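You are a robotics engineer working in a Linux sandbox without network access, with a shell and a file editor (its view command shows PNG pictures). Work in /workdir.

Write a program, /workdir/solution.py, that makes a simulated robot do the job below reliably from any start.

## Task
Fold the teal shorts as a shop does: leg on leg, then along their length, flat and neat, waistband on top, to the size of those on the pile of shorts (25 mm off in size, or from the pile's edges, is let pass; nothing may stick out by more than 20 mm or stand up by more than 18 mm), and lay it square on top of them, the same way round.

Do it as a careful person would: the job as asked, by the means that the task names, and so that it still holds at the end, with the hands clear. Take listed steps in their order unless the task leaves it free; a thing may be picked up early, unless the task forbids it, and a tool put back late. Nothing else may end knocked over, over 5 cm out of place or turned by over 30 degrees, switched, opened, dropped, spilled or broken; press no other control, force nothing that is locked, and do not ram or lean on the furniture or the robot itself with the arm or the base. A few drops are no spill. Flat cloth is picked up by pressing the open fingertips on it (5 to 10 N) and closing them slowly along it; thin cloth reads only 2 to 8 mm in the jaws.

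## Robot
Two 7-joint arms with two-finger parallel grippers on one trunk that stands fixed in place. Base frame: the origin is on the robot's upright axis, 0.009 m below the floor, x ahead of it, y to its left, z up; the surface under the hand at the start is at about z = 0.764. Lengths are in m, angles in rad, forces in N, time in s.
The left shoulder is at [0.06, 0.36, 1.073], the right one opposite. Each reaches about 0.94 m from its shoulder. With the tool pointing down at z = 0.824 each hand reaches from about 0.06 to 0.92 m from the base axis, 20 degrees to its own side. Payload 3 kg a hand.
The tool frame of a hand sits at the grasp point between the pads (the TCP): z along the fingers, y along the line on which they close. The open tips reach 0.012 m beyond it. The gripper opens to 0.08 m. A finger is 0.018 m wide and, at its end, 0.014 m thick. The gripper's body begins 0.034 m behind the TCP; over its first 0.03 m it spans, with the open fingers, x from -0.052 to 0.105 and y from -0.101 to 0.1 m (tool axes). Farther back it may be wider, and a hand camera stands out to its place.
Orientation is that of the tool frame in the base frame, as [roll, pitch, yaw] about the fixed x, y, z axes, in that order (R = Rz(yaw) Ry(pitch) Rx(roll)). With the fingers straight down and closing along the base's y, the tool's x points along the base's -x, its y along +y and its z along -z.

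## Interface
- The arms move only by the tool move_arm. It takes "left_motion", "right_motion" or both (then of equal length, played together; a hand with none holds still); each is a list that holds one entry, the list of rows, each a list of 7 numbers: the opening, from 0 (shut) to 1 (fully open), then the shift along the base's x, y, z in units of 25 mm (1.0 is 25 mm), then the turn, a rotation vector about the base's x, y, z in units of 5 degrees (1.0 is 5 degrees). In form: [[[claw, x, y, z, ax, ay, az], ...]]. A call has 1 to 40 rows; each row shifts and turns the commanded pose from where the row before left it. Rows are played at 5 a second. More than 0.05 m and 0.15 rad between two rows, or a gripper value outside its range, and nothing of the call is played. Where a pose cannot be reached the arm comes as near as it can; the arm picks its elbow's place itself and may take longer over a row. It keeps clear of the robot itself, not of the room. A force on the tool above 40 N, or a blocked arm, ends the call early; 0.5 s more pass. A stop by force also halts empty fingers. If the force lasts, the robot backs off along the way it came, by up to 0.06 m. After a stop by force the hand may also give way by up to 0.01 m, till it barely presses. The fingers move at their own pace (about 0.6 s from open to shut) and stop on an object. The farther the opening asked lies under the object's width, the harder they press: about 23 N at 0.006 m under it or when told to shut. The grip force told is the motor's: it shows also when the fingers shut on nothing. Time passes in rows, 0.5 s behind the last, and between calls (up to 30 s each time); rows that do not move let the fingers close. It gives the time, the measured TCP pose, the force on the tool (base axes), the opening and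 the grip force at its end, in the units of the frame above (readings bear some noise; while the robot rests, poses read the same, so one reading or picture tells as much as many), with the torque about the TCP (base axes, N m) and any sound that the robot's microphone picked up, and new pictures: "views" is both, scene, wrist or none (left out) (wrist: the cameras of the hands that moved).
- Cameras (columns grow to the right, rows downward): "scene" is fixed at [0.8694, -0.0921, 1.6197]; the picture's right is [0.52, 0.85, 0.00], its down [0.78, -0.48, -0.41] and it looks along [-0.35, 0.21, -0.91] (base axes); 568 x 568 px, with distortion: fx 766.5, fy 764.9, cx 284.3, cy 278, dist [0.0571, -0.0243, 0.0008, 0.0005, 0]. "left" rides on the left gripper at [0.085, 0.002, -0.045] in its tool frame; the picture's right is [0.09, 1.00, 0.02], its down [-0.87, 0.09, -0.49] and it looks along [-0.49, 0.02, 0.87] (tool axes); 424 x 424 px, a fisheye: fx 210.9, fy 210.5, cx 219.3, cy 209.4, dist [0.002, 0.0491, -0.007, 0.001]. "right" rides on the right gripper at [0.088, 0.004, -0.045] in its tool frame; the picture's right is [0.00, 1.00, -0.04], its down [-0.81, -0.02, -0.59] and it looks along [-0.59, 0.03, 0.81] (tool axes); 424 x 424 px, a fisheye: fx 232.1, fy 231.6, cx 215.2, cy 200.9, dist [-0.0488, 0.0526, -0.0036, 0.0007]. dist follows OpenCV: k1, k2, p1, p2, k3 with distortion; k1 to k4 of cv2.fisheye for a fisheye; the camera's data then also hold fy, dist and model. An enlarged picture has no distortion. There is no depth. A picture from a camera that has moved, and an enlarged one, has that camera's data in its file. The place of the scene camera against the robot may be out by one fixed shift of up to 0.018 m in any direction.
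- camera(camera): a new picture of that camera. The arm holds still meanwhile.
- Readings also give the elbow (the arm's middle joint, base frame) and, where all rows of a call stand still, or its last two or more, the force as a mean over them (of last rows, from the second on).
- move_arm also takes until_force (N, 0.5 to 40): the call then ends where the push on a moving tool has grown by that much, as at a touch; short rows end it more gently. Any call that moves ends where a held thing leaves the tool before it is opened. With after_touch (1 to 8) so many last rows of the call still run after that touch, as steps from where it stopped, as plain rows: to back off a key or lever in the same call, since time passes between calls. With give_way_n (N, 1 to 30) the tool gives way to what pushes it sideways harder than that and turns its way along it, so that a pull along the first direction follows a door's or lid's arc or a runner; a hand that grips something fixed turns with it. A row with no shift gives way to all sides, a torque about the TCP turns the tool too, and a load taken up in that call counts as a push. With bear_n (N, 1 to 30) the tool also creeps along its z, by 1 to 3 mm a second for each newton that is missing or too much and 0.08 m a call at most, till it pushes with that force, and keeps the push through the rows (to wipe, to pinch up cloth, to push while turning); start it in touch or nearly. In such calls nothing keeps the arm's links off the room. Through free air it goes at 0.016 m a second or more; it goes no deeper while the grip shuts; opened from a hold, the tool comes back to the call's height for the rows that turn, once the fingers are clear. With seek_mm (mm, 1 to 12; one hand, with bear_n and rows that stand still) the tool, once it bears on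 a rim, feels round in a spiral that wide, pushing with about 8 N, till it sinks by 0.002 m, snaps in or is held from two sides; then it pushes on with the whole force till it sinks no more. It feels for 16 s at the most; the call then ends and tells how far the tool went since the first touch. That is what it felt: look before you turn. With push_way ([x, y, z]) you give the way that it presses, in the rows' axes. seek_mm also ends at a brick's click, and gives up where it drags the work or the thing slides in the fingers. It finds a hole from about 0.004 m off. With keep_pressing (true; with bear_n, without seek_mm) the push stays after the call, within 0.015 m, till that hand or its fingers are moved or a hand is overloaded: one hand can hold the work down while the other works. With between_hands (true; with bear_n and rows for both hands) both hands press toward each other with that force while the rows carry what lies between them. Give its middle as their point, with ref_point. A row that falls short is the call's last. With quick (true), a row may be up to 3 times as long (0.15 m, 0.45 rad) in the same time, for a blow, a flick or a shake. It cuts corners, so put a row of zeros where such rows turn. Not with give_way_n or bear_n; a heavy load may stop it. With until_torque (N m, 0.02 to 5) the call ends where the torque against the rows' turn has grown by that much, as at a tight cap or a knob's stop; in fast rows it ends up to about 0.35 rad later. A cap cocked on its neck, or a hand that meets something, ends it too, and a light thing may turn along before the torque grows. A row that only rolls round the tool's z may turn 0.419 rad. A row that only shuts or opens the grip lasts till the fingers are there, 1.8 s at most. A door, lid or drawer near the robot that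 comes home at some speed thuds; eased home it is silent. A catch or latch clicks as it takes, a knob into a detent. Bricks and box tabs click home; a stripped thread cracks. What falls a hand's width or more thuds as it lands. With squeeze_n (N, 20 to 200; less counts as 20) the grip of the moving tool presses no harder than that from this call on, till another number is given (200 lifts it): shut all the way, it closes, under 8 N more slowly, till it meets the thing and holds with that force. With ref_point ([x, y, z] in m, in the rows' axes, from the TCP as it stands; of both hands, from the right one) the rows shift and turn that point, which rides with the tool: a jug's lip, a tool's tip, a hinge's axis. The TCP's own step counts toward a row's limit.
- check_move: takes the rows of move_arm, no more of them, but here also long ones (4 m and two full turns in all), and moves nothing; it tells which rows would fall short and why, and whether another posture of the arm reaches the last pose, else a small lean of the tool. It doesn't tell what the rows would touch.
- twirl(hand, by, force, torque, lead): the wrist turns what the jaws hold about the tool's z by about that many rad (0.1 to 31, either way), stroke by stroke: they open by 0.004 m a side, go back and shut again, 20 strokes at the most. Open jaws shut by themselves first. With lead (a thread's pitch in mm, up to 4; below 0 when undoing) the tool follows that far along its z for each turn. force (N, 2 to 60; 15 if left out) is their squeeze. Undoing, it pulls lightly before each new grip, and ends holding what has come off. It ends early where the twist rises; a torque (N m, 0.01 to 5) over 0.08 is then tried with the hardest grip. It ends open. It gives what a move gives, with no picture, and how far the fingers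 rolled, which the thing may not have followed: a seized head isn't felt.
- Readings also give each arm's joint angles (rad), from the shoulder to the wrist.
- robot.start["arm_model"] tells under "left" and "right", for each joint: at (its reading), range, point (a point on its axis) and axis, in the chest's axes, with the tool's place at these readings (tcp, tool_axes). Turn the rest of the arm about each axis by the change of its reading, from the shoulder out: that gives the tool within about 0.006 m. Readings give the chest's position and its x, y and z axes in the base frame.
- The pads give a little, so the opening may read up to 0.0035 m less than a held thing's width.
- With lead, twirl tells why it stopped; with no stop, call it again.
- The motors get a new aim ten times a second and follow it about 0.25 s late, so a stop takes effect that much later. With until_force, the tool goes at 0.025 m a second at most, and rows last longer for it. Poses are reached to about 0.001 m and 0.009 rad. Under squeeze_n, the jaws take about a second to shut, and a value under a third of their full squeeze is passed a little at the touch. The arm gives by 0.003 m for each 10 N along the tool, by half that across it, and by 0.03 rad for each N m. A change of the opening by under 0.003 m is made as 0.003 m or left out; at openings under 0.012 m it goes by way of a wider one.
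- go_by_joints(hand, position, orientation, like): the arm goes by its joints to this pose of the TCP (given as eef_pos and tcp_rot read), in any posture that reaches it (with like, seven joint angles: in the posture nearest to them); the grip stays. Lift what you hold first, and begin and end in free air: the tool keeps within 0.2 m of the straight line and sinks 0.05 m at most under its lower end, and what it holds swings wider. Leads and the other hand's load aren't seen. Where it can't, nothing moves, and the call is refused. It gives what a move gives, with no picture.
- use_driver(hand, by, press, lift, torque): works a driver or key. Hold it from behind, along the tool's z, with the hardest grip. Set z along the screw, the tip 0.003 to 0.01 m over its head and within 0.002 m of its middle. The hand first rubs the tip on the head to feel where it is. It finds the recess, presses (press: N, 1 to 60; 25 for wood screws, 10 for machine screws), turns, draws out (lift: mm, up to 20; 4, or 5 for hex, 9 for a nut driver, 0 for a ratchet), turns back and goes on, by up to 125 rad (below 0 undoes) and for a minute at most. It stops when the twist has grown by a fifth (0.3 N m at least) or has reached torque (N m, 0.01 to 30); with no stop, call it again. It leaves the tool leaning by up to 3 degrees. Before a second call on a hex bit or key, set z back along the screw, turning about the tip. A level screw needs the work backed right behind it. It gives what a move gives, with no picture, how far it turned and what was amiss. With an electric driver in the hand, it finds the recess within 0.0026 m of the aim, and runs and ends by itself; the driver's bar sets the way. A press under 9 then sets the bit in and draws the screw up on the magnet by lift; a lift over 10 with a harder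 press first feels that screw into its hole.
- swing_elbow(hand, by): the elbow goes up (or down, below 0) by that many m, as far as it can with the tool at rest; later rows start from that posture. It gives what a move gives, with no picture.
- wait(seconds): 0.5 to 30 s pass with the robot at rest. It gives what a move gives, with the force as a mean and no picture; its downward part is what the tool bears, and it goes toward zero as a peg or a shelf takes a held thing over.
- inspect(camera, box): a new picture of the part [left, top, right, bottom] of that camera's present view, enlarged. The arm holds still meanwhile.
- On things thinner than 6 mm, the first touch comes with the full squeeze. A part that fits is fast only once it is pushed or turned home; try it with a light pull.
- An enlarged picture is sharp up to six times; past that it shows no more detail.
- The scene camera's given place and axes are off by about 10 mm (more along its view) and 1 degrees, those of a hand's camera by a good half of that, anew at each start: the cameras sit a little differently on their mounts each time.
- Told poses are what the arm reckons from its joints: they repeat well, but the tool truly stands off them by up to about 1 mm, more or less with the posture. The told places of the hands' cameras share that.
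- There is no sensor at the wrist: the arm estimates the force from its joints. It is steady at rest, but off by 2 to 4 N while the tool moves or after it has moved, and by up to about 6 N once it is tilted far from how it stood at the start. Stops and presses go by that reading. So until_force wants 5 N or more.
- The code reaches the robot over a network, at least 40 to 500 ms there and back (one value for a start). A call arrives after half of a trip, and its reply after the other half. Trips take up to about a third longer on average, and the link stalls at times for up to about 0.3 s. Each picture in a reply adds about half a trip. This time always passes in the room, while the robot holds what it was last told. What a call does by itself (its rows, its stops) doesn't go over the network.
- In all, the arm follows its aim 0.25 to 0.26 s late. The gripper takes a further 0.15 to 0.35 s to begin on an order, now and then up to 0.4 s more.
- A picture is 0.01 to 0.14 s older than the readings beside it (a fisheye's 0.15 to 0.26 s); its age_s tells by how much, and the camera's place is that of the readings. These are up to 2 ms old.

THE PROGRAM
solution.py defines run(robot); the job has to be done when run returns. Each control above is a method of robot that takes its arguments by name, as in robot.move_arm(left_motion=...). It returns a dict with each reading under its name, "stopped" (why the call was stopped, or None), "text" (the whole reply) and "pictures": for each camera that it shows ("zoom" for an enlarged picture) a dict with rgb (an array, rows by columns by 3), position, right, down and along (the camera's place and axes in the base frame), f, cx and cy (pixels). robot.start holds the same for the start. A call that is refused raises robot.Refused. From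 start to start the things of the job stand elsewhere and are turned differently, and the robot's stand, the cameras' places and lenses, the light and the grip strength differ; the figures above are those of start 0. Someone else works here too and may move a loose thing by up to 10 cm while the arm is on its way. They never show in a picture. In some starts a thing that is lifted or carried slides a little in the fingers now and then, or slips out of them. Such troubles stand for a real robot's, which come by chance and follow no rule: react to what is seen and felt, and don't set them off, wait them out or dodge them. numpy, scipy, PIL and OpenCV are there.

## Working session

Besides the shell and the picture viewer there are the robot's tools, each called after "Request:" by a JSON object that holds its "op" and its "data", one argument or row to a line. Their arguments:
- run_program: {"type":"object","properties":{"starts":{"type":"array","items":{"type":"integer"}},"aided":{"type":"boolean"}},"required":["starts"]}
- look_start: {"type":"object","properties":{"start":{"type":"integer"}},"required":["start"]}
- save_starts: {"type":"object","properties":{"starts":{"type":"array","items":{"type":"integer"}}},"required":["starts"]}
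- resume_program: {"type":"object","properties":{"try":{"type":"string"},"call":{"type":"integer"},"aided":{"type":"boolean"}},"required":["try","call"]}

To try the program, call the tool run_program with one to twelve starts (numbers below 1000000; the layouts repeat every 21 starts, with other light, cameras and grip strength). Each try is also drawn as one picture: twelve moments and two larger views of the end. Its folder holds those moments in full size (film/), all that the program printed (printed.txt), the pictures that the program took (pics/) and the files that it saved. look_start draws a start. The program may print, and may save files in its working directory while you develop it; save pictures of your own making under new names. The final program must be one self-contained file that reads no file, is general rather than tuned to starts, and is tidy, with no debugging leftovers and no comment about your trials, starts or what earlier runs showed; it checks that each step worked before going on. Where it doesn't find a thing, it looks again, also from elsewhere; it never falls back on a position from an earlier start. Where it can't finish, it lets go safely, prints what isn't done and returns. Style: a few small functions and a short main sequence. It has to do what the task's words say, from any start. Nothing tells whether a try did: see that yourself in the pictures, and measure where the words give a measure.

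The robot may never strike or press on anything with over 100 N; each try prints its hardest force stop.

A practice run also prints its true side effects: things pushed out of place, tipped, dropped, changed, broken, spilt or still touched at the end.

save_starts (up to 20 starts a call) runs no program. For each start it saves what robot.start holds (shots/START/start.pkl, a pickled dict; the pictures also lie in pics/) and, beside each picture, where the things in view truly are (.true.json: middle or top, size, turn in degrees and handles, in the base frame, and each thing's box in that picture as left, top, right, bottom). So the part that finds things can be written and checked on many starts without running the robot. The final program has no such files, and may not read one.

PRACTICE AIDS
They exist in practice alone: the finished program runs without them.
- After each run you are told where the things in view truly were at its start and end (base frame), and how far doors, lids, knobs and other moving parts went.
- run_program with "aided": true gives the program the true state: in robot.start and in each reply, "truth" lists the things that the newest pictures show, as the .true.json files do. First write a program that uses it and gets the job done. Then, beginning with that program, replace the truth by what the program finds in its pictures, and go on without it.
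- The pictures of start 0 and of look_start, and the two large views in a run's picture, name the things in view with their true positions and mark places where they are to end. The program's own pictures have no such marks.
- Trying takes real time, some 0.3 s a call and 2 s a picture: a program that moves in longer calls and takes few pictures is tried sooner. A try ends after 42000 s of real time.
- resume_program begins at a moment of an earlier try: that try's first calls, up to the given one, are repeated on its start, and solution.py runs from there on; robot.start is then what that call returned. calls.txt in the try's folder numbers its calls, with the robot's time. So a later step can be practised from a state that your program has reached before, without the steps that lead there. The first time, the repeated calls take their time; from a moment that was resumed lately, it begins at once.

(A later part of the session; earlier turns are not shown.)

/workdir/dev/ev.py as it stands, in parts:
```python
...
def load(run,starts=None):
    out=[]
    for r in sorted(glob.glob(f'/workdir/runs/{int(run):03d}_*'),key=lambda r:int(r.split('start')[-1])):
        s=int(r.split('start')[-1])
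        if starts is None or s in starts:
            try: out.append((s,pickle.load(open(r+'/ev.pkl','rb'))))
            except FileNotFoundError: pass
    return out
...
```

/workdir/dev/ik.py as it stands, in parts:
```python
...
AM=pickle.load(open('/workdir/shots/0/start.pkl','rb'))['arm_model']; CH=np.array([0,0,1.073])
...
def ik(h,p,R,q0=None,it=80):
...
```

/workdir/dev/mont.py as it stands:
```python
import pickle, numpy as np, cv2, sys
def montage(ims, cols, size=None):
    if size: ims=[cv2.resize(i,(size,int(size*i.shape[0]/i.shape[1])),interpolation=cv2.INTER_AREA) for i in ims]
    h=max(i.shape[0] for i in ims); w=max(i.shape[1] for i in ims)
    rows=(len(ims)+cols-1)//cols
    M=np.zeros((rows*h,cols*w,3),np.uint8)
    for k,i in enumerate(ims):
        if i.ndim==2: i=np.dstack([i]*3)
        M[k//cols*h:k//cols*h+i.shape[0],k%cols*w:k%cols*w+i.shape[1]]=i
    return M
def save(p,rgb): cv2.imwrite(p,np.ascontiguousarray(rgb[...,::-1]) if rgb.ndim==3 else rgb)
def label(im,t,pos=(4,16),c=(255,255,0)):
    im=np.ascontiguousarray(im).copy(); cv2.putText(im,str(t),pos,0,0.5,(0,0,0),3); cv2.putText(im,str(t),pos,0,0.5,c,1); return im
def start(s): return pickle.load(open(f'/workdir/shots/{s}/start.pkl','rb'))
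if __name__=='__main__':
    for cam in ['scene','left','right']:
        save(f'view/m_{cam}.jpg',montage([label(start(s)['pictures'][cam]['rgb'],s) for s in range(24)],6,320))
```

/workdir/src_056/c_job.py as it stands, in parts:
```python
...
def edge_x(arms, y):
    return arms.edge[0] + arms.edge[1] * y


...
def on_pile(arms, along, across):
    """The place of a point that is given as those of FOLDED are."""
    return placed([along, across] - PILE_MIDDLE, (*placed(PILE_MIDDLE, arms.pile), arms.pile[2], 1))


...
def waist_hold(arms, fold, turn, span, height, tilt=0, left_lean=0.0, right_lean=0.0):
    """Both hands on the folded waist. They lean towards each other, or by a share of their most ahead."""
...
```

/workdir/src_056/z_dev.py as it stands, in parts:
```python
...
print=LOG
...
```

View /workdir/runs/057_start13/film.png

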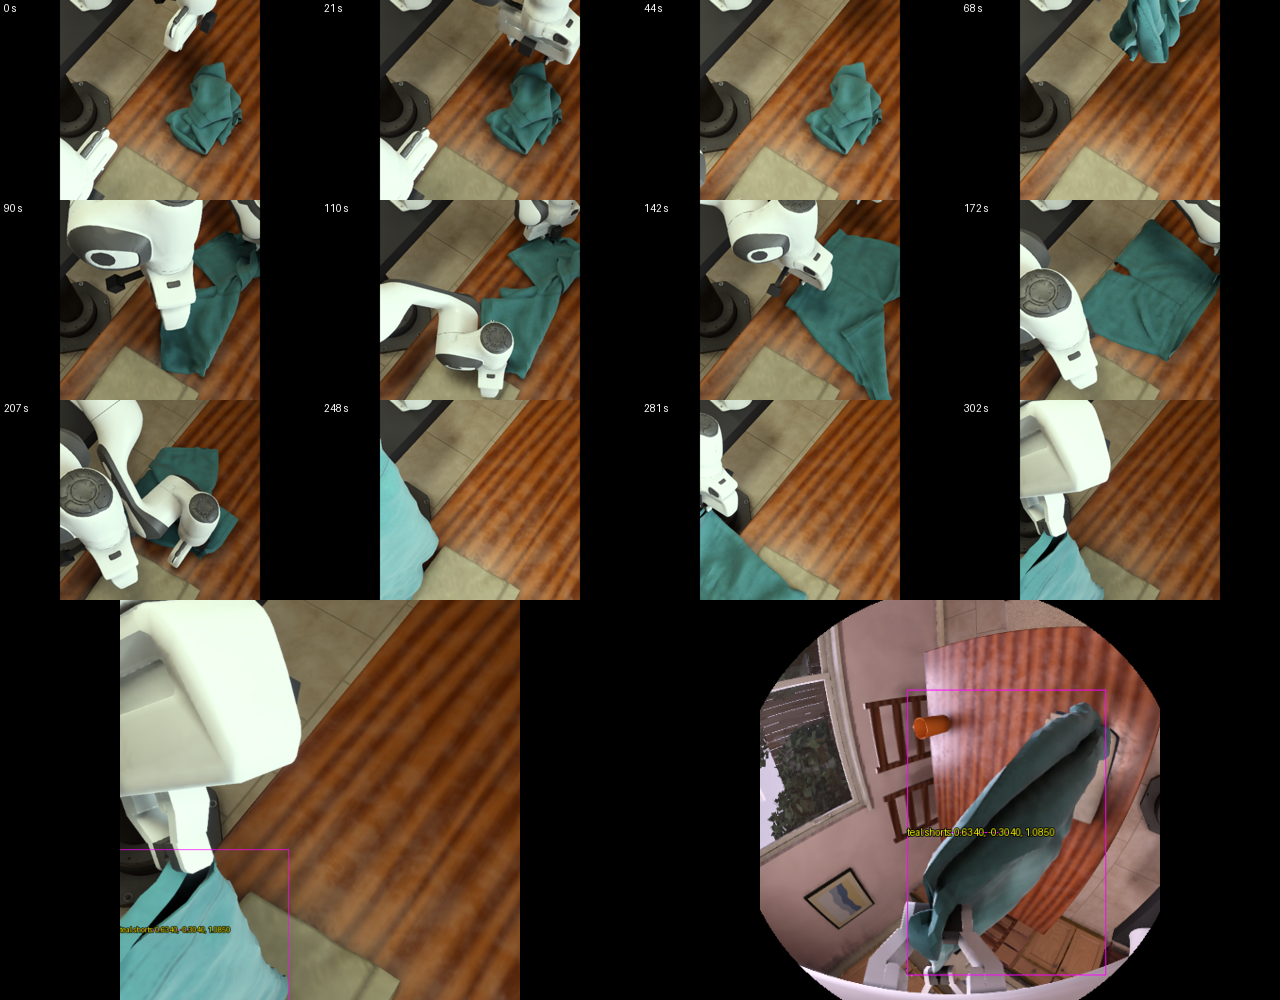

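```bash
cd /workdir && grep -E '^#(2[4-9]|3[0-9]) ' runs/057_start13/log.txt | cut -c1-250; python - <<'E'
import sys; sys.path[:0]=['/workdir/dev']
from mont import *; import cv2, numpy as np
from PIL import Image
ims=[np.array(Image.open(f'/workdir/runs/057_start13/pics/{n}.png').convert('RGB').resize((424,424))) for n in ['152_right','159_right','167_right','169_right','170_scene','179_scene']]
save('/workdir/view/a.jpg',montage(ims,3))
E
```

```text
#24 226|273 carry_waist l(0.380 -0.190 1.360) F5 w3.0 r(0.371 -0.329 1.325) F5 w6.3  
#25 237|275  l(0.380 -0.190 1.360) F4 w3.0 r(0.371 -0.329 1.326) F4 w6.3  
#26 256|278  l(0.669 -0.185 1.180) F6 w3.3 r(0.660 -0.324 1.146) F8 w6.3  
#28 289|281 carry_waist l(0.349 -0.110 0.865) F3 w3.0 r(0.350 -0.255 0.863) F2 w5.9  
#31 330|285 carry_waist l(0.631 -0.186 1.330) F4 w3.0 r(0.620 -0.328 1.316) F4 w5.0  
#32 346|288 carry_waist l(0.380 -0.189 1.360) F8 w3.3 r(0.370 -0.328 1.326) F5 w5.0  
#33 356|290  l(0.379 -0.189 1.360) F6 w3.3 r(0.370 -0.328 1.327) F4 w5.0  
#34 387|294  l(0.649 -0.186 1.139) F6 w3.3 r(0.640 -0.325 1.105) F6 w5.0  
#36 429|298 carry_waist l(0.350 -0.109 0.864) F2 w3.3 r(0.351 -0.254 0.863) F2 w5.0  
#39 475|302 carry_waist l(0.630 -0.187 1.331) F5 w3.0 r(0.621 -0.329 1.316) F4 w5.0  
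```

View /workdir/view/a.jpg

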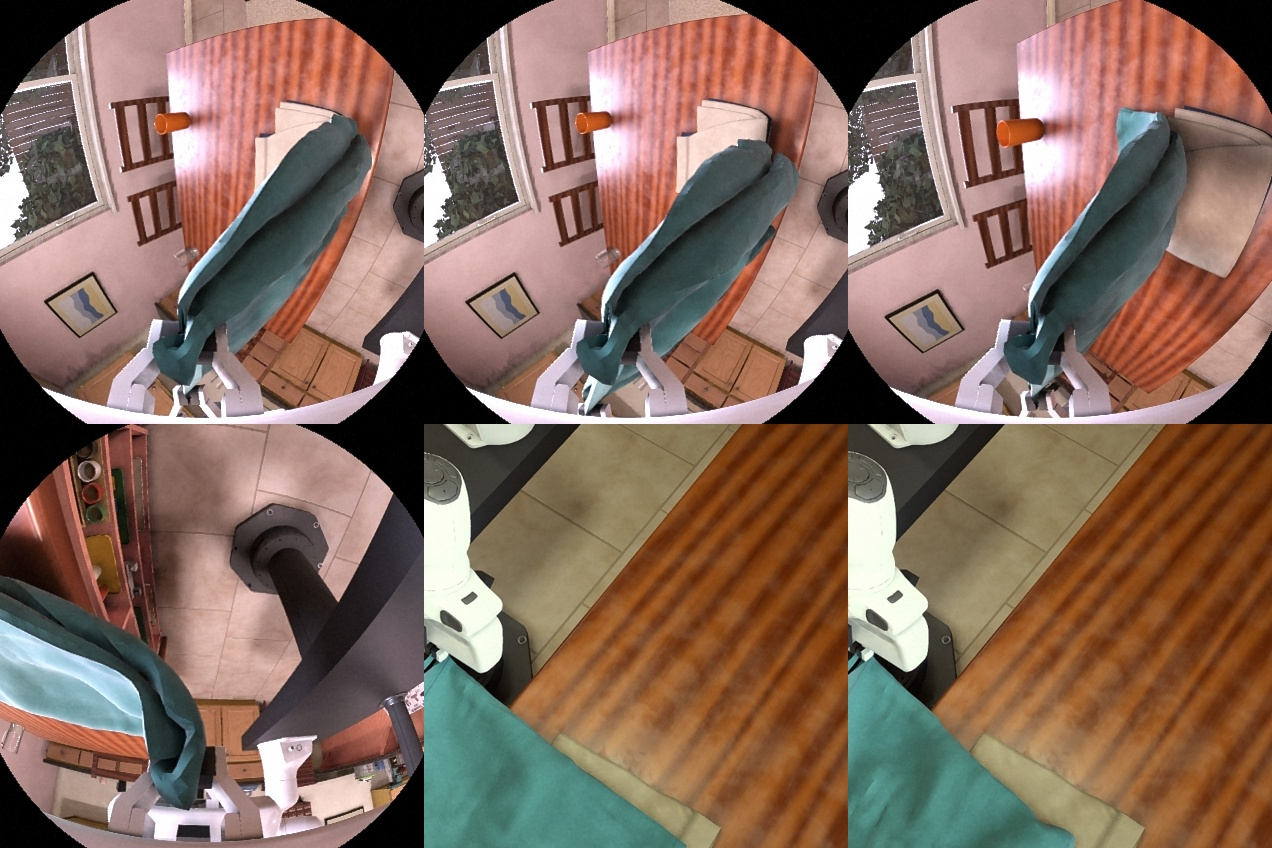

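```bash
cd /workdir && tail -42 runs/057_start13/calls.txt | cut -c1-110 | sed -n '17,40p'; python - <<'E'
import sys,glob,pickle; sys.path[:0]=['/workdir/dev','/workdir']
import numpy as np, solution as S
piles={}
for r in sorted(glob.glob('runs/0[345]*_start*/ev.pkl')):
    s=int(r.split('start')[-1].split('/')[0])%21
    try: D=pickle.load(open(r,'rb'))
    except Exception: continue
    if D.get('pile') is not None and len(D['pile'])==4: piles[s]=(D['table'],D['edge'],D['pile'])
pickle.dump(piles,open('dev/piles.pkl','wb'))
class A: pass
for s in sorted(piles):
    a=A(); a.table,a.edge,a.pile=piles[s]; out=[]
    for tilt,aside,h in((6,.03,.53),(12,.06,.53),(12,.06,.44)):
        for x in np.arange(0.4,-0.2,-0.005):
            f=S.on_pile(a,x,-0.013-aside); p=S.waist_hold(a,f,a.pile[2]-5,0.145,0.031+h,tilt,1,1)
            if np.linalg.norm(p['left'][0][:2]-f)<1e-4: break
        out.append(round(x,3))
    print(s,np.round(a.pile[:3],2),round(S.edge_x(a,-0.25),2),out)
E
```

```text
131 255.7 s wait
132 255.7 s camera
133 257.4 s move_arm
134 259.5 s wait
135 261.5 s move_arm
136 261.6 s camera
137 266.1 s move_arm
138 266.1 s camera
139 266.3 s camera
140 270.4 s move_arm
141 272.6 s move_arm
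142 274.6 s wait
143 277.5 s move_arm
144 277.6 s camera
145 281.1 s move_arm
146 281.2 s camera
147 281.3 s camera
148 285.4 s move_arm
149 287.6 s move_arm
150 289.7 s wait
151 294.0 s move_arm
152 294.1 s camera
153 297.5 s move_arm
154 297.6 s camera
0 [ 0.61 -0.11  4.11] 0.51 [np.float64(0.18), np.float64(0.15), np.float64(0.195)]
1 [ 0.55 -0.2  15.23] 0.47 [np.float64(0.21), np.float64(0.16), np.float64(0.215)]
2 [ 0.57 -0.09  6.88] 0.49 [np.float64(0.23), np.float64(0.2), np.float64(0.24)]
3 [ 0.53 -0.1   6.2 ] 0.45 [np.float64(0.27), np.float64(0.245), np.float64(0.285)]
4 [ 0.58 -0.01  6.72] 0.51 [np.float64(0.275), np.float64(0.255), np.float64(0.29)]
5 [ 0.54 -0.08 -2.87] 0.42 [np.float64(0.255), np.float64(0.23), np.float64(0.27)]
6 [ 0.55 -0.14  8.08] 0.49 [np.float64(0.235), np.float64(0.2), np.float64(0.245)]
7 [ 0.59 -0.07  1.16] 0.5 [np.float64(0.22), np.float64(0.195), np.float64(0.235)]
8 [ 0.55 -0.05 -7.21] 0.44 [np.float64(0.265), np.float64(0.245), np.float64(0.28)]
12 [ 0.5  -0.01  8.4 ] 0.44 [np.float64(0.36), np.float64(0.34), np.float64(0.375)]
13 [ 0.55 -0.09  0.95] 0.45 [np.float64(0.24), np.float64(0.215), np.float64(0.255)]
15 [ 0.62 -0.11  7.55] 0.54 [np.float64(0.18), np.float64(0.145), np.float64(0.19)]
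16 [ 0.58 -0.15  9.05] 0.5 [np.float64(0.2), np.float64(0.165), np.float64(0.21)]
17 [ 0.6  -0.02  6.33] 0.55 [np.float64(0.255), np.float64(0.23), np.float64(0.27)]
18 [ 0.57 -0.09 -4.16] 0.45 [np.float64(0.23), np.float64(0.205), np.float64(0.245)]
20 [ 0.61 -0.08  8.47] 0.52 [np.float64(0.215), np.float64(0.19), np.float64(0.23)]
```

```bash
cd /workdir && cat > dev/chain.py <<'E'
import numpy as np
def sim(paths,c=1.0,q=1.0,L=0.48,n=16,dt=0.002,tau=0.08):
    "paths: (B,K,2) points every 0.2 s; gives hem x, and how far it is tucked"
    paths=np.array(paths,float); B,K,_=paths.shape; l=L/n
    x=paths[:,:1]-np.arange(n+1)[None,:,None]*[0,l]; v=0*x; f1=paths[:,0].copy(); f2=f1.copy()
    w=np.r_[0,1/np.linspace(0.18,0.28,n)]; top=np.full(B,-9.)
    for t in np.arange(0,0.2*K+0.8,dt):
        k=min(int(t/0.2),K-2); u=min(t/0.2-k,1); g=paths[:,k]*(1-u)+paths[:,k+1]*u
        f1+=(g-f1)*dt/tau; f2+=(f1-f2)*dt/tau
        v[...,1]-=9.81*dt; v-=v*dt*(c+q*np.linalg.norm(v,axis=-1,keepdims=True)); p=x+v*dt; p[:,0]=f2
        for _ in range(6):
            for o in (0,1):
                d=p[:,o+1::2]-p[:,o:-1:2]; r=np.linalg.norm(d,axis=-1,keepdims=True); a,b=w[o:-1:2,None],w[o+1::2,None]
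                e=d*(r-l)/r/(a+b); p[:,o:-1:2]+=a*e; p[:,o+1::2]-=b*e
        pen=np.maximum(-p[...,1],0); p[...,1]+=pen; p[...,0]-=np.clip(p[...,0]-x[...,0],-0.7*pen,0.7*pen)
        v=(p-x)/dt; x=p; top=np.maximum(top,x[:,-1,0])
    return x[:,-1,0],x[...,0].max(axis=1)-x[:,-1,0],top
def pad(ps):
    K=max(map(len,ps)); return [list(p)+[p[-1]]*(K-len(p)) for p in ps]
old=[(-.01,.53),(.06,.53),(.13,.53),(.2,.53),(.21,.5),(.2,.46),(.2,.46),(.2,.46),(.2,.46),(.17,.45),(.14,.44),(.11,.43),(.05,.39),(0,.35)]
A=[(-.17,.55),(-.06,.545),(.05,.54),(.15,.54),(.2,.53),(.21,.49),(.18,.41),(.12,.37)]
if __name__=='__main__':
    for c,q in ((0.3,0.3),(1,1),(2,0),(0.5,2.5),(4,0)):
        print(c,q,*np.round(sim(pad([old,A]),c,q),3))
E
time python dev/chain.py
```

```text
0.3 0.3 [0.174 0.252] [0. 0.] [0.347 0.387]
1 1 [0.213 0.287] [0. 0.] [0.311 0.335]
2 0 [0.221 0.295] [0. 0.] [0.295 0.323]
0.5 2.5 [0.212 0.293] [0. 0.] [0.304 0.318]
4 0 [0.219 0.242] [0.   0.03] [0.228 0.246]
real	0m1.745s
user	0m1.831s
sys	0m0.016s
```

```bash
cd /workdir && cat > /tmp/o.py <<'E'
import sys; sys.path[:0]=['/workdir/dev']
from chain import *
np.set_printoptions(linewidth=200,suppress=True)
c={
'a':[(-.2,.54),(-.1,.54),(0,.54),(.1,.53),(.13,.45),(.11,.37),(.05,.33)],
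'b':[(-.2,.54),(-.1,.54),(0,.54),(.1,.54),(.11,.51),(.11,.41),(.07,.33)],
'c':[(-.2,.54),(-.1,.54),(0,.54),(.1,.54),(.11,.47),(.11,.37),(.07,.30)],
'd pump':[(.1,.54),(0,.54),(-.1,.54),(-.2,.54),(-.1,.54),(0,.54),(.1,.53),(.13,.45),(.11,.37),(.05,.33)],
'e pump':[(.1,.54),(0,.54),(-.1,.54),(-.2,.54),(-.1,.54),(0,.54),(.1,.52),(.12,.42),(.11,.32),(.05,.30)],
'f pump s':[(.1,.54),(0.03,.54),(-.04,.54),(-.11,.54),(-.04,.54),(0.03,.54),(.1,.53),(.12,.45),(.11,.37),(.05,.33)],
'g pump s':[(.1,.54),(0.03,.54),(-.04,.54),(-.11,.54),(-.04,.54),(0.03,.54),(.1,.52),(.11,.44),(.11,.36),(.08,.30)],
'h short':[(-.11,.54),(-.04,.54),(0.03,.54),(.1,.53),(.12,.45),(.11,.37),(.05,.33)],
'i pump xs':[(.1,.54),(0.05,.54),(0,.54),(-.05,.54),(0,.54),(0.05,.53),(.1,.51),(.12,.44),(.11,.37),(.05,.33)],
}
R=[sim(pad(list(c.values())),*p) for p in ((1,1,.44),(1,1,.49),(2,0,.47),(.5,2.5,.47),(.3,.3,.47))]
for k,n in enumerate(c): print(n,np.round([r[0][k] for r in R],2),np.round([r[1][k] for r in R],2),np.round([r[2][k] for r in R],2))
E
python /tmp/o.py
```

```text
a [0.16 0.12 0.14 0.13 0.19] [0.03 0.09 0.06 0.06 0.03] [0.22 0.13 0.15 0.15 0.26]
b [0.22 0.22 0.22 0.21 0.24] [0.   0.03 0.   0.03 0.  ] [0.25 0.22 0.22 0.22 0.31]
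c [0.22 0.16 0.18 0.17 0.28] [0.   0.06 0.06 0.06 0.  ] [0.23 0.16 0.18 0.17 0.29]
d pump [0.2  0.14 0.14 0.13 0.16] [0.   0.06 0.06 0.06 0.  ] [0.28 0.15 0.19 0.14 0.41]
e pump [0.15 0.09 0.12 0.09 0.24] [0.05 0.09 0.09 0.09 0.  ] [0.22 0.1  0.13 0.1  0.4 ]
f pump s [0.16 0.13 0.14 0.14 0.22] [0.03 0.06 0.06 0.06 0.  ] [0.23 0.13 0.16 0.15 0.32]
g pump s [0.22 0.11 0.14 0.13 0.25] [0.03 0.09 0.09 0.09 0.03] [0.22 0.11 0.14 0.13 0.31]
h short [0.17 0.12 0.13 0.14 0.19] [0.03 0.09 0.06 0.06 0.03] [0.19 0.12 0.14 0.15 0.21]
i pump xs [0.16 0.09 0.12 0.13 0.18] [0.03 0.09 0.06 0.06 0.03] [0.2  0.1  0.12 0.13 0.23]
```

```bash
cd /workdir && cat > /tmp/o.py <<'E'
import sys; sys.path[:0]=['/workdir/dev']
from chain import *
import itertools
np.set_printoptions(linewidth=200,suppress=True)
for pump,step,nr in ((0,.1,3),(0,.075,4),(0,.12,3),(1,.1,3),(1,.07,3),(1,.1,2),(2,.07,3)):
    fw=[(.1-step*k,.54) for k in range(nr,-1,-1)]; pre=fw
    for _ in range(pump): pre=(fw[::-1][:-1]+pre) if pre[0]==fw[0] else (fw[:-1]+pre)
    c=[]
    for h1,h2,d3,x1 in itertools.product((.54,.52,.5),(.5,.47,.44,.41),(.05,.08,.11),(0,1,2)):
        xs=[(.11,.12,.12),(.1,.1,.06),(.08,.04,0)][x1]
        c.append(pre+[(xs[0],h1),(xs[1],h2),(xs[2],h2-d3),(xs[2]-.04,min(h2-d3-.02,.35))])
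    R=[sim(c,*p) for p in ((1,1,.44),(1,1,.49),(2,0,.47),(.5,2.5,.47),(.3,.3,.47))]
    sc=np.min([r[0]-r[1] for r in R],axis=0)
    for k in np.argsort(-sc)[:2]: print(pump,step,nr,np.round(c[k][-4:],2).tolist(),np.round([r[0][k] for r in R],2),np.round(max(r[1][k] for r in R),2),np.round([r[2][k] for r in R],2))
E
time python /tmp/o.py
```

```text
0 0.1 3 [[0.11, 0.54], [0.12, 0.44], [0.12, 0.33], [0.08, 0.31]] [0.24 0.23 0.24 0.23 0.28] 0.0 [0.26 0.25 0.25 0.24 0.32]
0 0.1 3 [[0.11, 0.52], [0.12, 0.44], [0.12, 0.33], [0.08, 0.31]] [0.24 0.23 0.23 0.22 0.28] 0.0 [0.25 0.24 0.24 0.23 0.31]
0 0.075 4 [[0.1, 0.54], [0.1, 0.41], [0.06, 0.33], [0.02, 0.31]] [0.18 0.2  0.19 0.19 0.22] 0.0 [0.2  0.21 0.2  0.2  0.24]
0 0.075 4 [[0.1, 0.54], [0.1, 0.41], [0.06, 0.3], [0.02, 0.28]] [0.19 0.2  0.18 0.19 0.22] 0.0 [0.2  0.21 0.2  0.2  0.24]
0 0.12 3 [[0.11, 0.54], [0.12, 0.44], [0.12, 0.33], [0.08, 0.31]] [0.25 0.28 0.27 0.25 0.29] 0.0 [0.28 0.28 0.27 0.25 0.35]
0 0.12 3 [[0.11, 0.52], [0.12, 0.44], [0.12, 0.33], [0.08, 0.31]] [0.25 0.26 0.27 0.24 0.29] 0.0 [0.27 0.27 0.27 0.25 0.34]
1 0.1 3 [[0.11, 0.54], [0.12, 0.44], [0.12, 0.33], [0.08, 0.31]] [0.26 0.31 0.3  0.26 0.25] 0.0 [0.31 0.32 0.31 0.27 0.43]
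1 0.1 3 [[0.11, 0.52], [0.12, 0.44], [0.12, 0.33], [0.08, 0.31]] [0.26 0.3  0.3  0.25 0.26] 0.0 [0.3  0.3  0.3  0.26 0.42]
1 0.07 3 [[0.11, 0.54], [0.12, 0.44], [0.12, 0.33], [0.08, 0.31]] [0.24 0.24 0.23 0.23 0.28] 0.0 [0.27 0.26 0.25 0.24 0.36]
1 0.07 3 [[0.11, 0.54], [0.12, 0.41], [0.12, 0.3], [0.08, 0.28]] [0.26 0.26 0.22 0.23 0.31] 0.03 [0.27 0.26 0.24 0.23 0.36]
1 0.1 2 [[0.11, 0.54], [0.12, 0.5], [0.12, 0.42], [0.08, 0.35]] [0.19 0.23 0.22 0.22 0.18] 0.03 [0.27 0.25 0.25 0.24 0.35]
1 0.1 2 [[0.11, 0.54], [0.12, 0.5], [0.12, 0.39], [0.08, 0.35]] [0.19 0.23 0.22 0.22 0.18] 0.03 [0.27 0.24 0.25 0.23 0.36]
2 0.07 3 [[0.11, 0.54], [0.12, 0.44], [0.12, 0.33], [0.08, 0.31]] [0.25 0.27 0.27 0.24 0.25] 0.0 [0.29 0.29 0.28 0.25 0.42]
2 0.07 3 [[0.11, 0.54], [0.12, 0.41], [0.12, 0.3], [0.08, 0.28]] [0.27 0.27 0.25 0.23 0.3 ] 0.03 [0.29 0.27 0.27 0.24 0.43]
real	0m37.314s
user	0m37.396s
sys	0m0.012s
```

```bash
cd /workdir && python - <<'E'
import sys; sys.path[:0]=['/workdir/dev','/workdir']
from ev import *
import ik
np.set_printoptions(linewidth=200,suppress=True,precision=2)
print(np.array(ik.AM['left']['range']).T); print(np.array(ik.AM['left']['axis'])[:3])
for s,D in load(56):
    out=[]
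    for h in ('left','right'):
        q=np.array([e[3][h+'_joint angles'] for e in D['ev'] if e[0]=='read']); w=[e for e in D['ev'] if e[0]=='read']
        k=abs(q[:,0]).argmax(); out.append(f"{h[0]} {q[k]} #{w[k][1]} {w[k][2][-28:]}")
    print(s,*out)
for s,h,a,b in((7,'left',78,104),(18,'right',138,160)):
    D=dict(load(56,[s]))[s]
    for e in D['ev']:
        if e[0]=='read' and a<=e[1]<=b and 'pinch' not in e[2] and 'grip' not in e[2]: print(s,e[1],e[2][-30:],np.array(e[3][h+'_eef_pos']),np.array(e[3][h+'_joint angles']))
E
```

```text
[[-2.86 -1.73 -2.86  0.1  -2.86 -0.58 -3.65]
 [ 2.86  1.73  2.86  3.04  2.86  3.12  2.08]]
[[ 0.    0.   -1.  ]
 [ 0.16  0.99  0.  ]
 [-0.03  0.   -1.  ]]
0 l [ 0.8   0.2  -0.57  1.71  0.11  1.27  0.21] #90 onto_pile/spread/find_shorts r [ 1.12  1.27 -0.6   0.9   0.68  0.99  0.06] #168 spread/take_corners/pinch
5 l [ 1.11  0.14 -0.38  2.13 -0.47 -0.02 -0.45] #129 pile/lay_on_pile/carry_waist r [ 0.83 -0.7  -0.69  2.84 -0.29  0.63 -1.07] #131 pile/lay_on_pile/carry_waist
6 l [-0.38  0.57  0.04  1.56 -0.02  1.01 -0.87] #52 nto_pile/spread/take_corners r [ 0.53  0.96  0.03  1.32 -0.03  0.86  0.03] #55 spread/take_corners/pinch
7 l [ 2.86 -1.27 -1.59  1.08 -1.31  1.64  0.81] #108 step_aside/let_go r [ 0.53  0.99  0.19  1.35 -0.22  0.82  0.27] #36 spread/take_corners/pinch
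8 l [ 0.89  0.18 -0.73  1.77  0.13  1.24  0.14] #90 onto_pile/spread/find_shorts r [ 1.1   0.49 -0.63  1.41  0.28  1.32 -0.33] #150 draw_over_edge/may_slide_off
12 l [ 1.59 -0.78 -2.15  2.45 -1.32  0.65 -0.92] #97 spread/take_corners/pinch r [ 1.24  0.81 -0.73  1.37  0.55  1.17 -0.08] #185 nto_pile/spread/take_corners
13 l [ 1.03  0.25 -0.84  1.7   0.2   1.28  0.15] #90 onto_pile/spread/find_shorts r [ 0.97  0.4  -0.83  1.71  0.31  1.17 -1.51] #129 _pile/pat_flat/folded_bounds
15 l [ 0.84  0.18 -0.12  1.66 -0.33  0.23 -0.52] #127 pile/lay_on_pile/carry_waist r [ 0.69  0.37 -0.33  1.93  0.15  0.87 -2.95] #147 fold_onto_pile/pat_flat
16 l [ 0.89  0.3  -0.15  1.89 -0.47  0.05 -0.24] #121 pile/lay_on_pile/carry_waist r [ 0.82  0.56 -0.8   1.52  0.41  1.24 -1.61] #129 _pile/pat_flat/folded_bounds
17 l [ 0.68  0.24 -0.37  1.67  0.09  1.25  0.3 ] #75 ile/start_afresh/find_shorts r [ 0.66  1.24  0.13  0.88 -0.15  0.92  0.26] #36 spread/take_corners/pinch
18 l [ 0.83  0.21 -0.61  1.74  0.12  1.23  0.2 ] #90 onto_pile/spread/find_shorts r [ 2.87 -1.62 -1.58  0.98 -1.62  1.51 -2.52] #145 fold_onto_pile/pat_flat
20 l [ 0.88  0.72 -0.53  1.67  0.44  0.88  0.16] #105 _pile/fold_leg_on_leg/let_go r [ 0.87  0.33 -0.42  1.99  0.18  0.85 -2.88] #138 fold_onto_pile/pat_flat
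7 80 fold_onto_pile/spread/stretch [0.58 0.36 1.27] [ 1.06 -0.21 -0.94  1.68 -0.17  1.58 -1.27]
7 81 fold_onto_pile/spread/stretch [0.58 0.4  1.27] [ 1.02 -0.21 -0.98  1.67 -0.17  1.58 -1.35]
7 82 nto_pile/spread/draw_over_edge [0.76 0.38 0.8 ] [ 2.5  -1.05 -2.34  1.48 -0.85  0.99 -1.  ]
7 84 spread/draw_over_edge/let_go [0.76 0.38 0.8 ] [ 2.5  -1.05 -2.34  1.49 -0.85  0.98 -0.99]
7 85 d/draw_over_edge/may_slide_off [0.76 0.38 0.8 ] [ 2.5  -1.05 -2.34  1.48 -0.85  0.98 -1.  ]
7 88 spread/draw_over_edge/let_go [0.76 0.38 0.9 ] [ 2.44 -0.91 -2.24  1.5  -0.76  1.12 -1.03]
7 89 nto_pile/spread/draw_over_edge [0.76 0.38 0.9 ] [ 2.44 -0.91 -2.24  1.5  -0.76  1.12 -1.03]
7 90 d_onto_pile/spread/find_shorts [0.65 0.21 1.11] [ 2.44 -0.29 -2.09  1.75 -0.26  1.25  0.42]
7 92 pile/fold_leg_on_leg/side_seam [0.76 0.06 0.98] [ 2.86 -1.36 -1.58  1.12 -1.4   1.61  0.83]
7 94 start_afresh/step_aside/let_go [0.76 0.07 0.99] [ 2.86 -1.32 -1.62  1.11 -1.35  1.59  0.82]
7 96 start_afresh/step_aside/let_go [0.76 0.07 1.  ] [ 2.86 -1.31 -1.61  1.11 -1.34  1.6   0.83]
7 98 start_afresh/step_aside/let_go [0.76 0.07 1.01] [ 2.85 -1.3  -1.61  1.11 -1.34  1.6   0.83]
7 100 start_afresh/step_aside/let_go [0.76 0.07 1.01] [ 2.86 -1.29 -1.6   1.1  -1.33  1.61  0.82]
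7 102 start_afresh/step_aside/let_go [0.76 0.07 1.02] [ 2.86 -1.29 -1.6   1.1  -1.33  1.61  0.82]
7 104 start_afresh/step_aside/let_go [0.76 0.07 1.02] [ 2.86 -1.28 -1.6   1.09 -1.32  1.62  0.82]
18 139 fold_onto_pile/pat_flat [ 0.73 -0.25  0.89] [ 2.48 -0.96 -2.09  1.62 -0.91  1.12 -2.58]
18 140 fold_onto_pile/pat_flat [ 0.59 -0.11  0.84] [ 2.57 -0.87 -2.07  2.01 -1.    0.92 -2.17]
18 141 fold_onto_pile/pat_flat [ 0.78 -0.12  0.82] [ 2.85 -1.41 -1.93  1.11 -1.26  1.33 -2.48]
18 142 fold_onto_pile/pat_flat [ 0.8  -0.12  0.84] [ 2.85 -1.61 -1.57  1.   -1.62  1.52 -2.51]
18 143 fold_onto_pile/pat_flat [ 0.8  -0.12  0.84] [ 2.86 -1.62 -1.57  0.99 -1.62  1.52 -2.52]
18 144 fold_onto_pile/pat_flat [ 0.8  -0.12  0.84] [ 2.86 -1.62 -1.58  0.99 -1.62  1.51 -2.52]
18 145 fold_onto_pile/pat_flat [ 0.8  -0.12  0.84] [ 2.87 -1.62 -1.58  0.98 -1.62  1.51 -2.52]
18 146 fold_onto_pile/pat_flat [ 0.81 -0.12  0.84] [ 2.85 -1.62 -1.58  0.99 -1.62  1.5  -2.52]
18 147 fold_onto_pile/pat_flat [ 0.81 -0.12  0.84] [ 2.86 -1.65 -1.54  0.99 -1.66  1.52 -2.52]
18 148 fold_onto_pile/pat_flat [ 0.81 -0.12  0.83] [ 2.86 -1.65 -1.54  0.98 -1.66  1.51 -2.53]
18 149 fold_onto_pile/pat_flat [ 0.81 -0.13  0.83] [ 2.85 -1.65 -1.54  0.99 -1.67  1.51 -2.52]
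18 150 fold_onto_pile/pat_flat [ 0.81 -0.14  0.84] [ 2.85 -1.61 -1.6   0.97 -1.6   1.48 -2.54]
18 151 fold_onto_pile/pat_flat [ 0.81 -0.14  0.83] [ 2.85 -1.62 -1.6   0.96 -1.61  1.48 -2.55]
18 152 fold_onto_pile/pat_flat [ 0.82 -0.14  0.83] [ 2.86 -1.62 -1.6   0.94 -1.6   1.48 -2.56]
18 153 fold_onto_pile/pat_flat [ 0.82 -0.15  0.83] [ 2.86 -1.61 -1.61  0.94 -1.6   1.49 -2.57]
18 154 fold_onto_pile/pat_flat [ 0.74 -0.32  0.82] [ 2.27 -1.45 -1.77  1.59 -1.45  1.37 -2.54]
18 155 fold_onto_pile/pat_flat [ 0.6  -0.34  0.82] [ 1.87 -1.37 -1.76  2.15 -1.5   1.31 -2.38]
18 156 fold_onto_pile/pat_flat [ 0.56 -0.18  0.8 ] [ 2.19 -1.4  -1.8   2.15 -1.54  1.29 -2.06]
18 157 fold_onto_pile/pat_flat [ 0.57 -0.11  0.84] [ 2.37 -1.36 -1.72  2.05 -1.45  1.34 -1.98]
18 158 fold_onto_pile/pat_flat [ 0.57 -0.11  0.94] [ 2.34 -1.29 -1.54  2.03 -1.3   1.48 -2.01]
18 159 ile/check_result/folded_bounds [ 0.68 -0.2   1.05] [ 2.35 -1.06 -1.57  1.63 -1.06  1.54 -0.73]
```

```bash
cd /workdir && python dev/ev.py 56 f=find_shorts 'sl=slice(1,7)' starts=[6,17,12] res=0.0045 cols=5 'x=(0.3,1.15)' 'y=(-0.35,0.75)'; for s in 6 17; do grep -v -E '^(#|pile|open)' runs/056_start$s/log.txt | cut -c1-80 | tr '\n' ';'; echo; done
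```

```text
camera left [-0.008, -0.002, 0.0] 0.87938815;camera right [-0.006, -0.0, 0.0] 0.94057935;A step has not worked: the cloth slipped out of the fingers;span 0.622;on top 0.071 0.0;A step has not worked: a corner could not be pinched;A step has not worked: a pose is out of reach;A step has not worked: a pose is out of reach;A step has not worked: a pose is out of reach;A step has not worked: a pose is out of reach;A step has not worked: a pose is out of reach;A step has not worked: a pose is out of reach;Not done: the teal shorts do not lie neatly folded on the pile.;
camera left [0.002, -0.005, 0.0] 0.9345556;camera right [-0.002, -0.002, 0.0] 0.9697571;span 0.357;on top 0.124 0.096;span 0.605;on top 0.069 0.0;A step has not worked: the shorts lie out of reach;A step has not worked: a pose is out of reach;A step has not worked: a pose is out of reach;A step has not worked: a pose is out of reach;A step has not worked: a pose is out of reach;A step has not worked: a pose is out of reach;A step has not worked: a pose is out of reach;A step has not worked: a pose is out of reach;Not done: the teal shorts do not lie neatly folded on the pile.;
```

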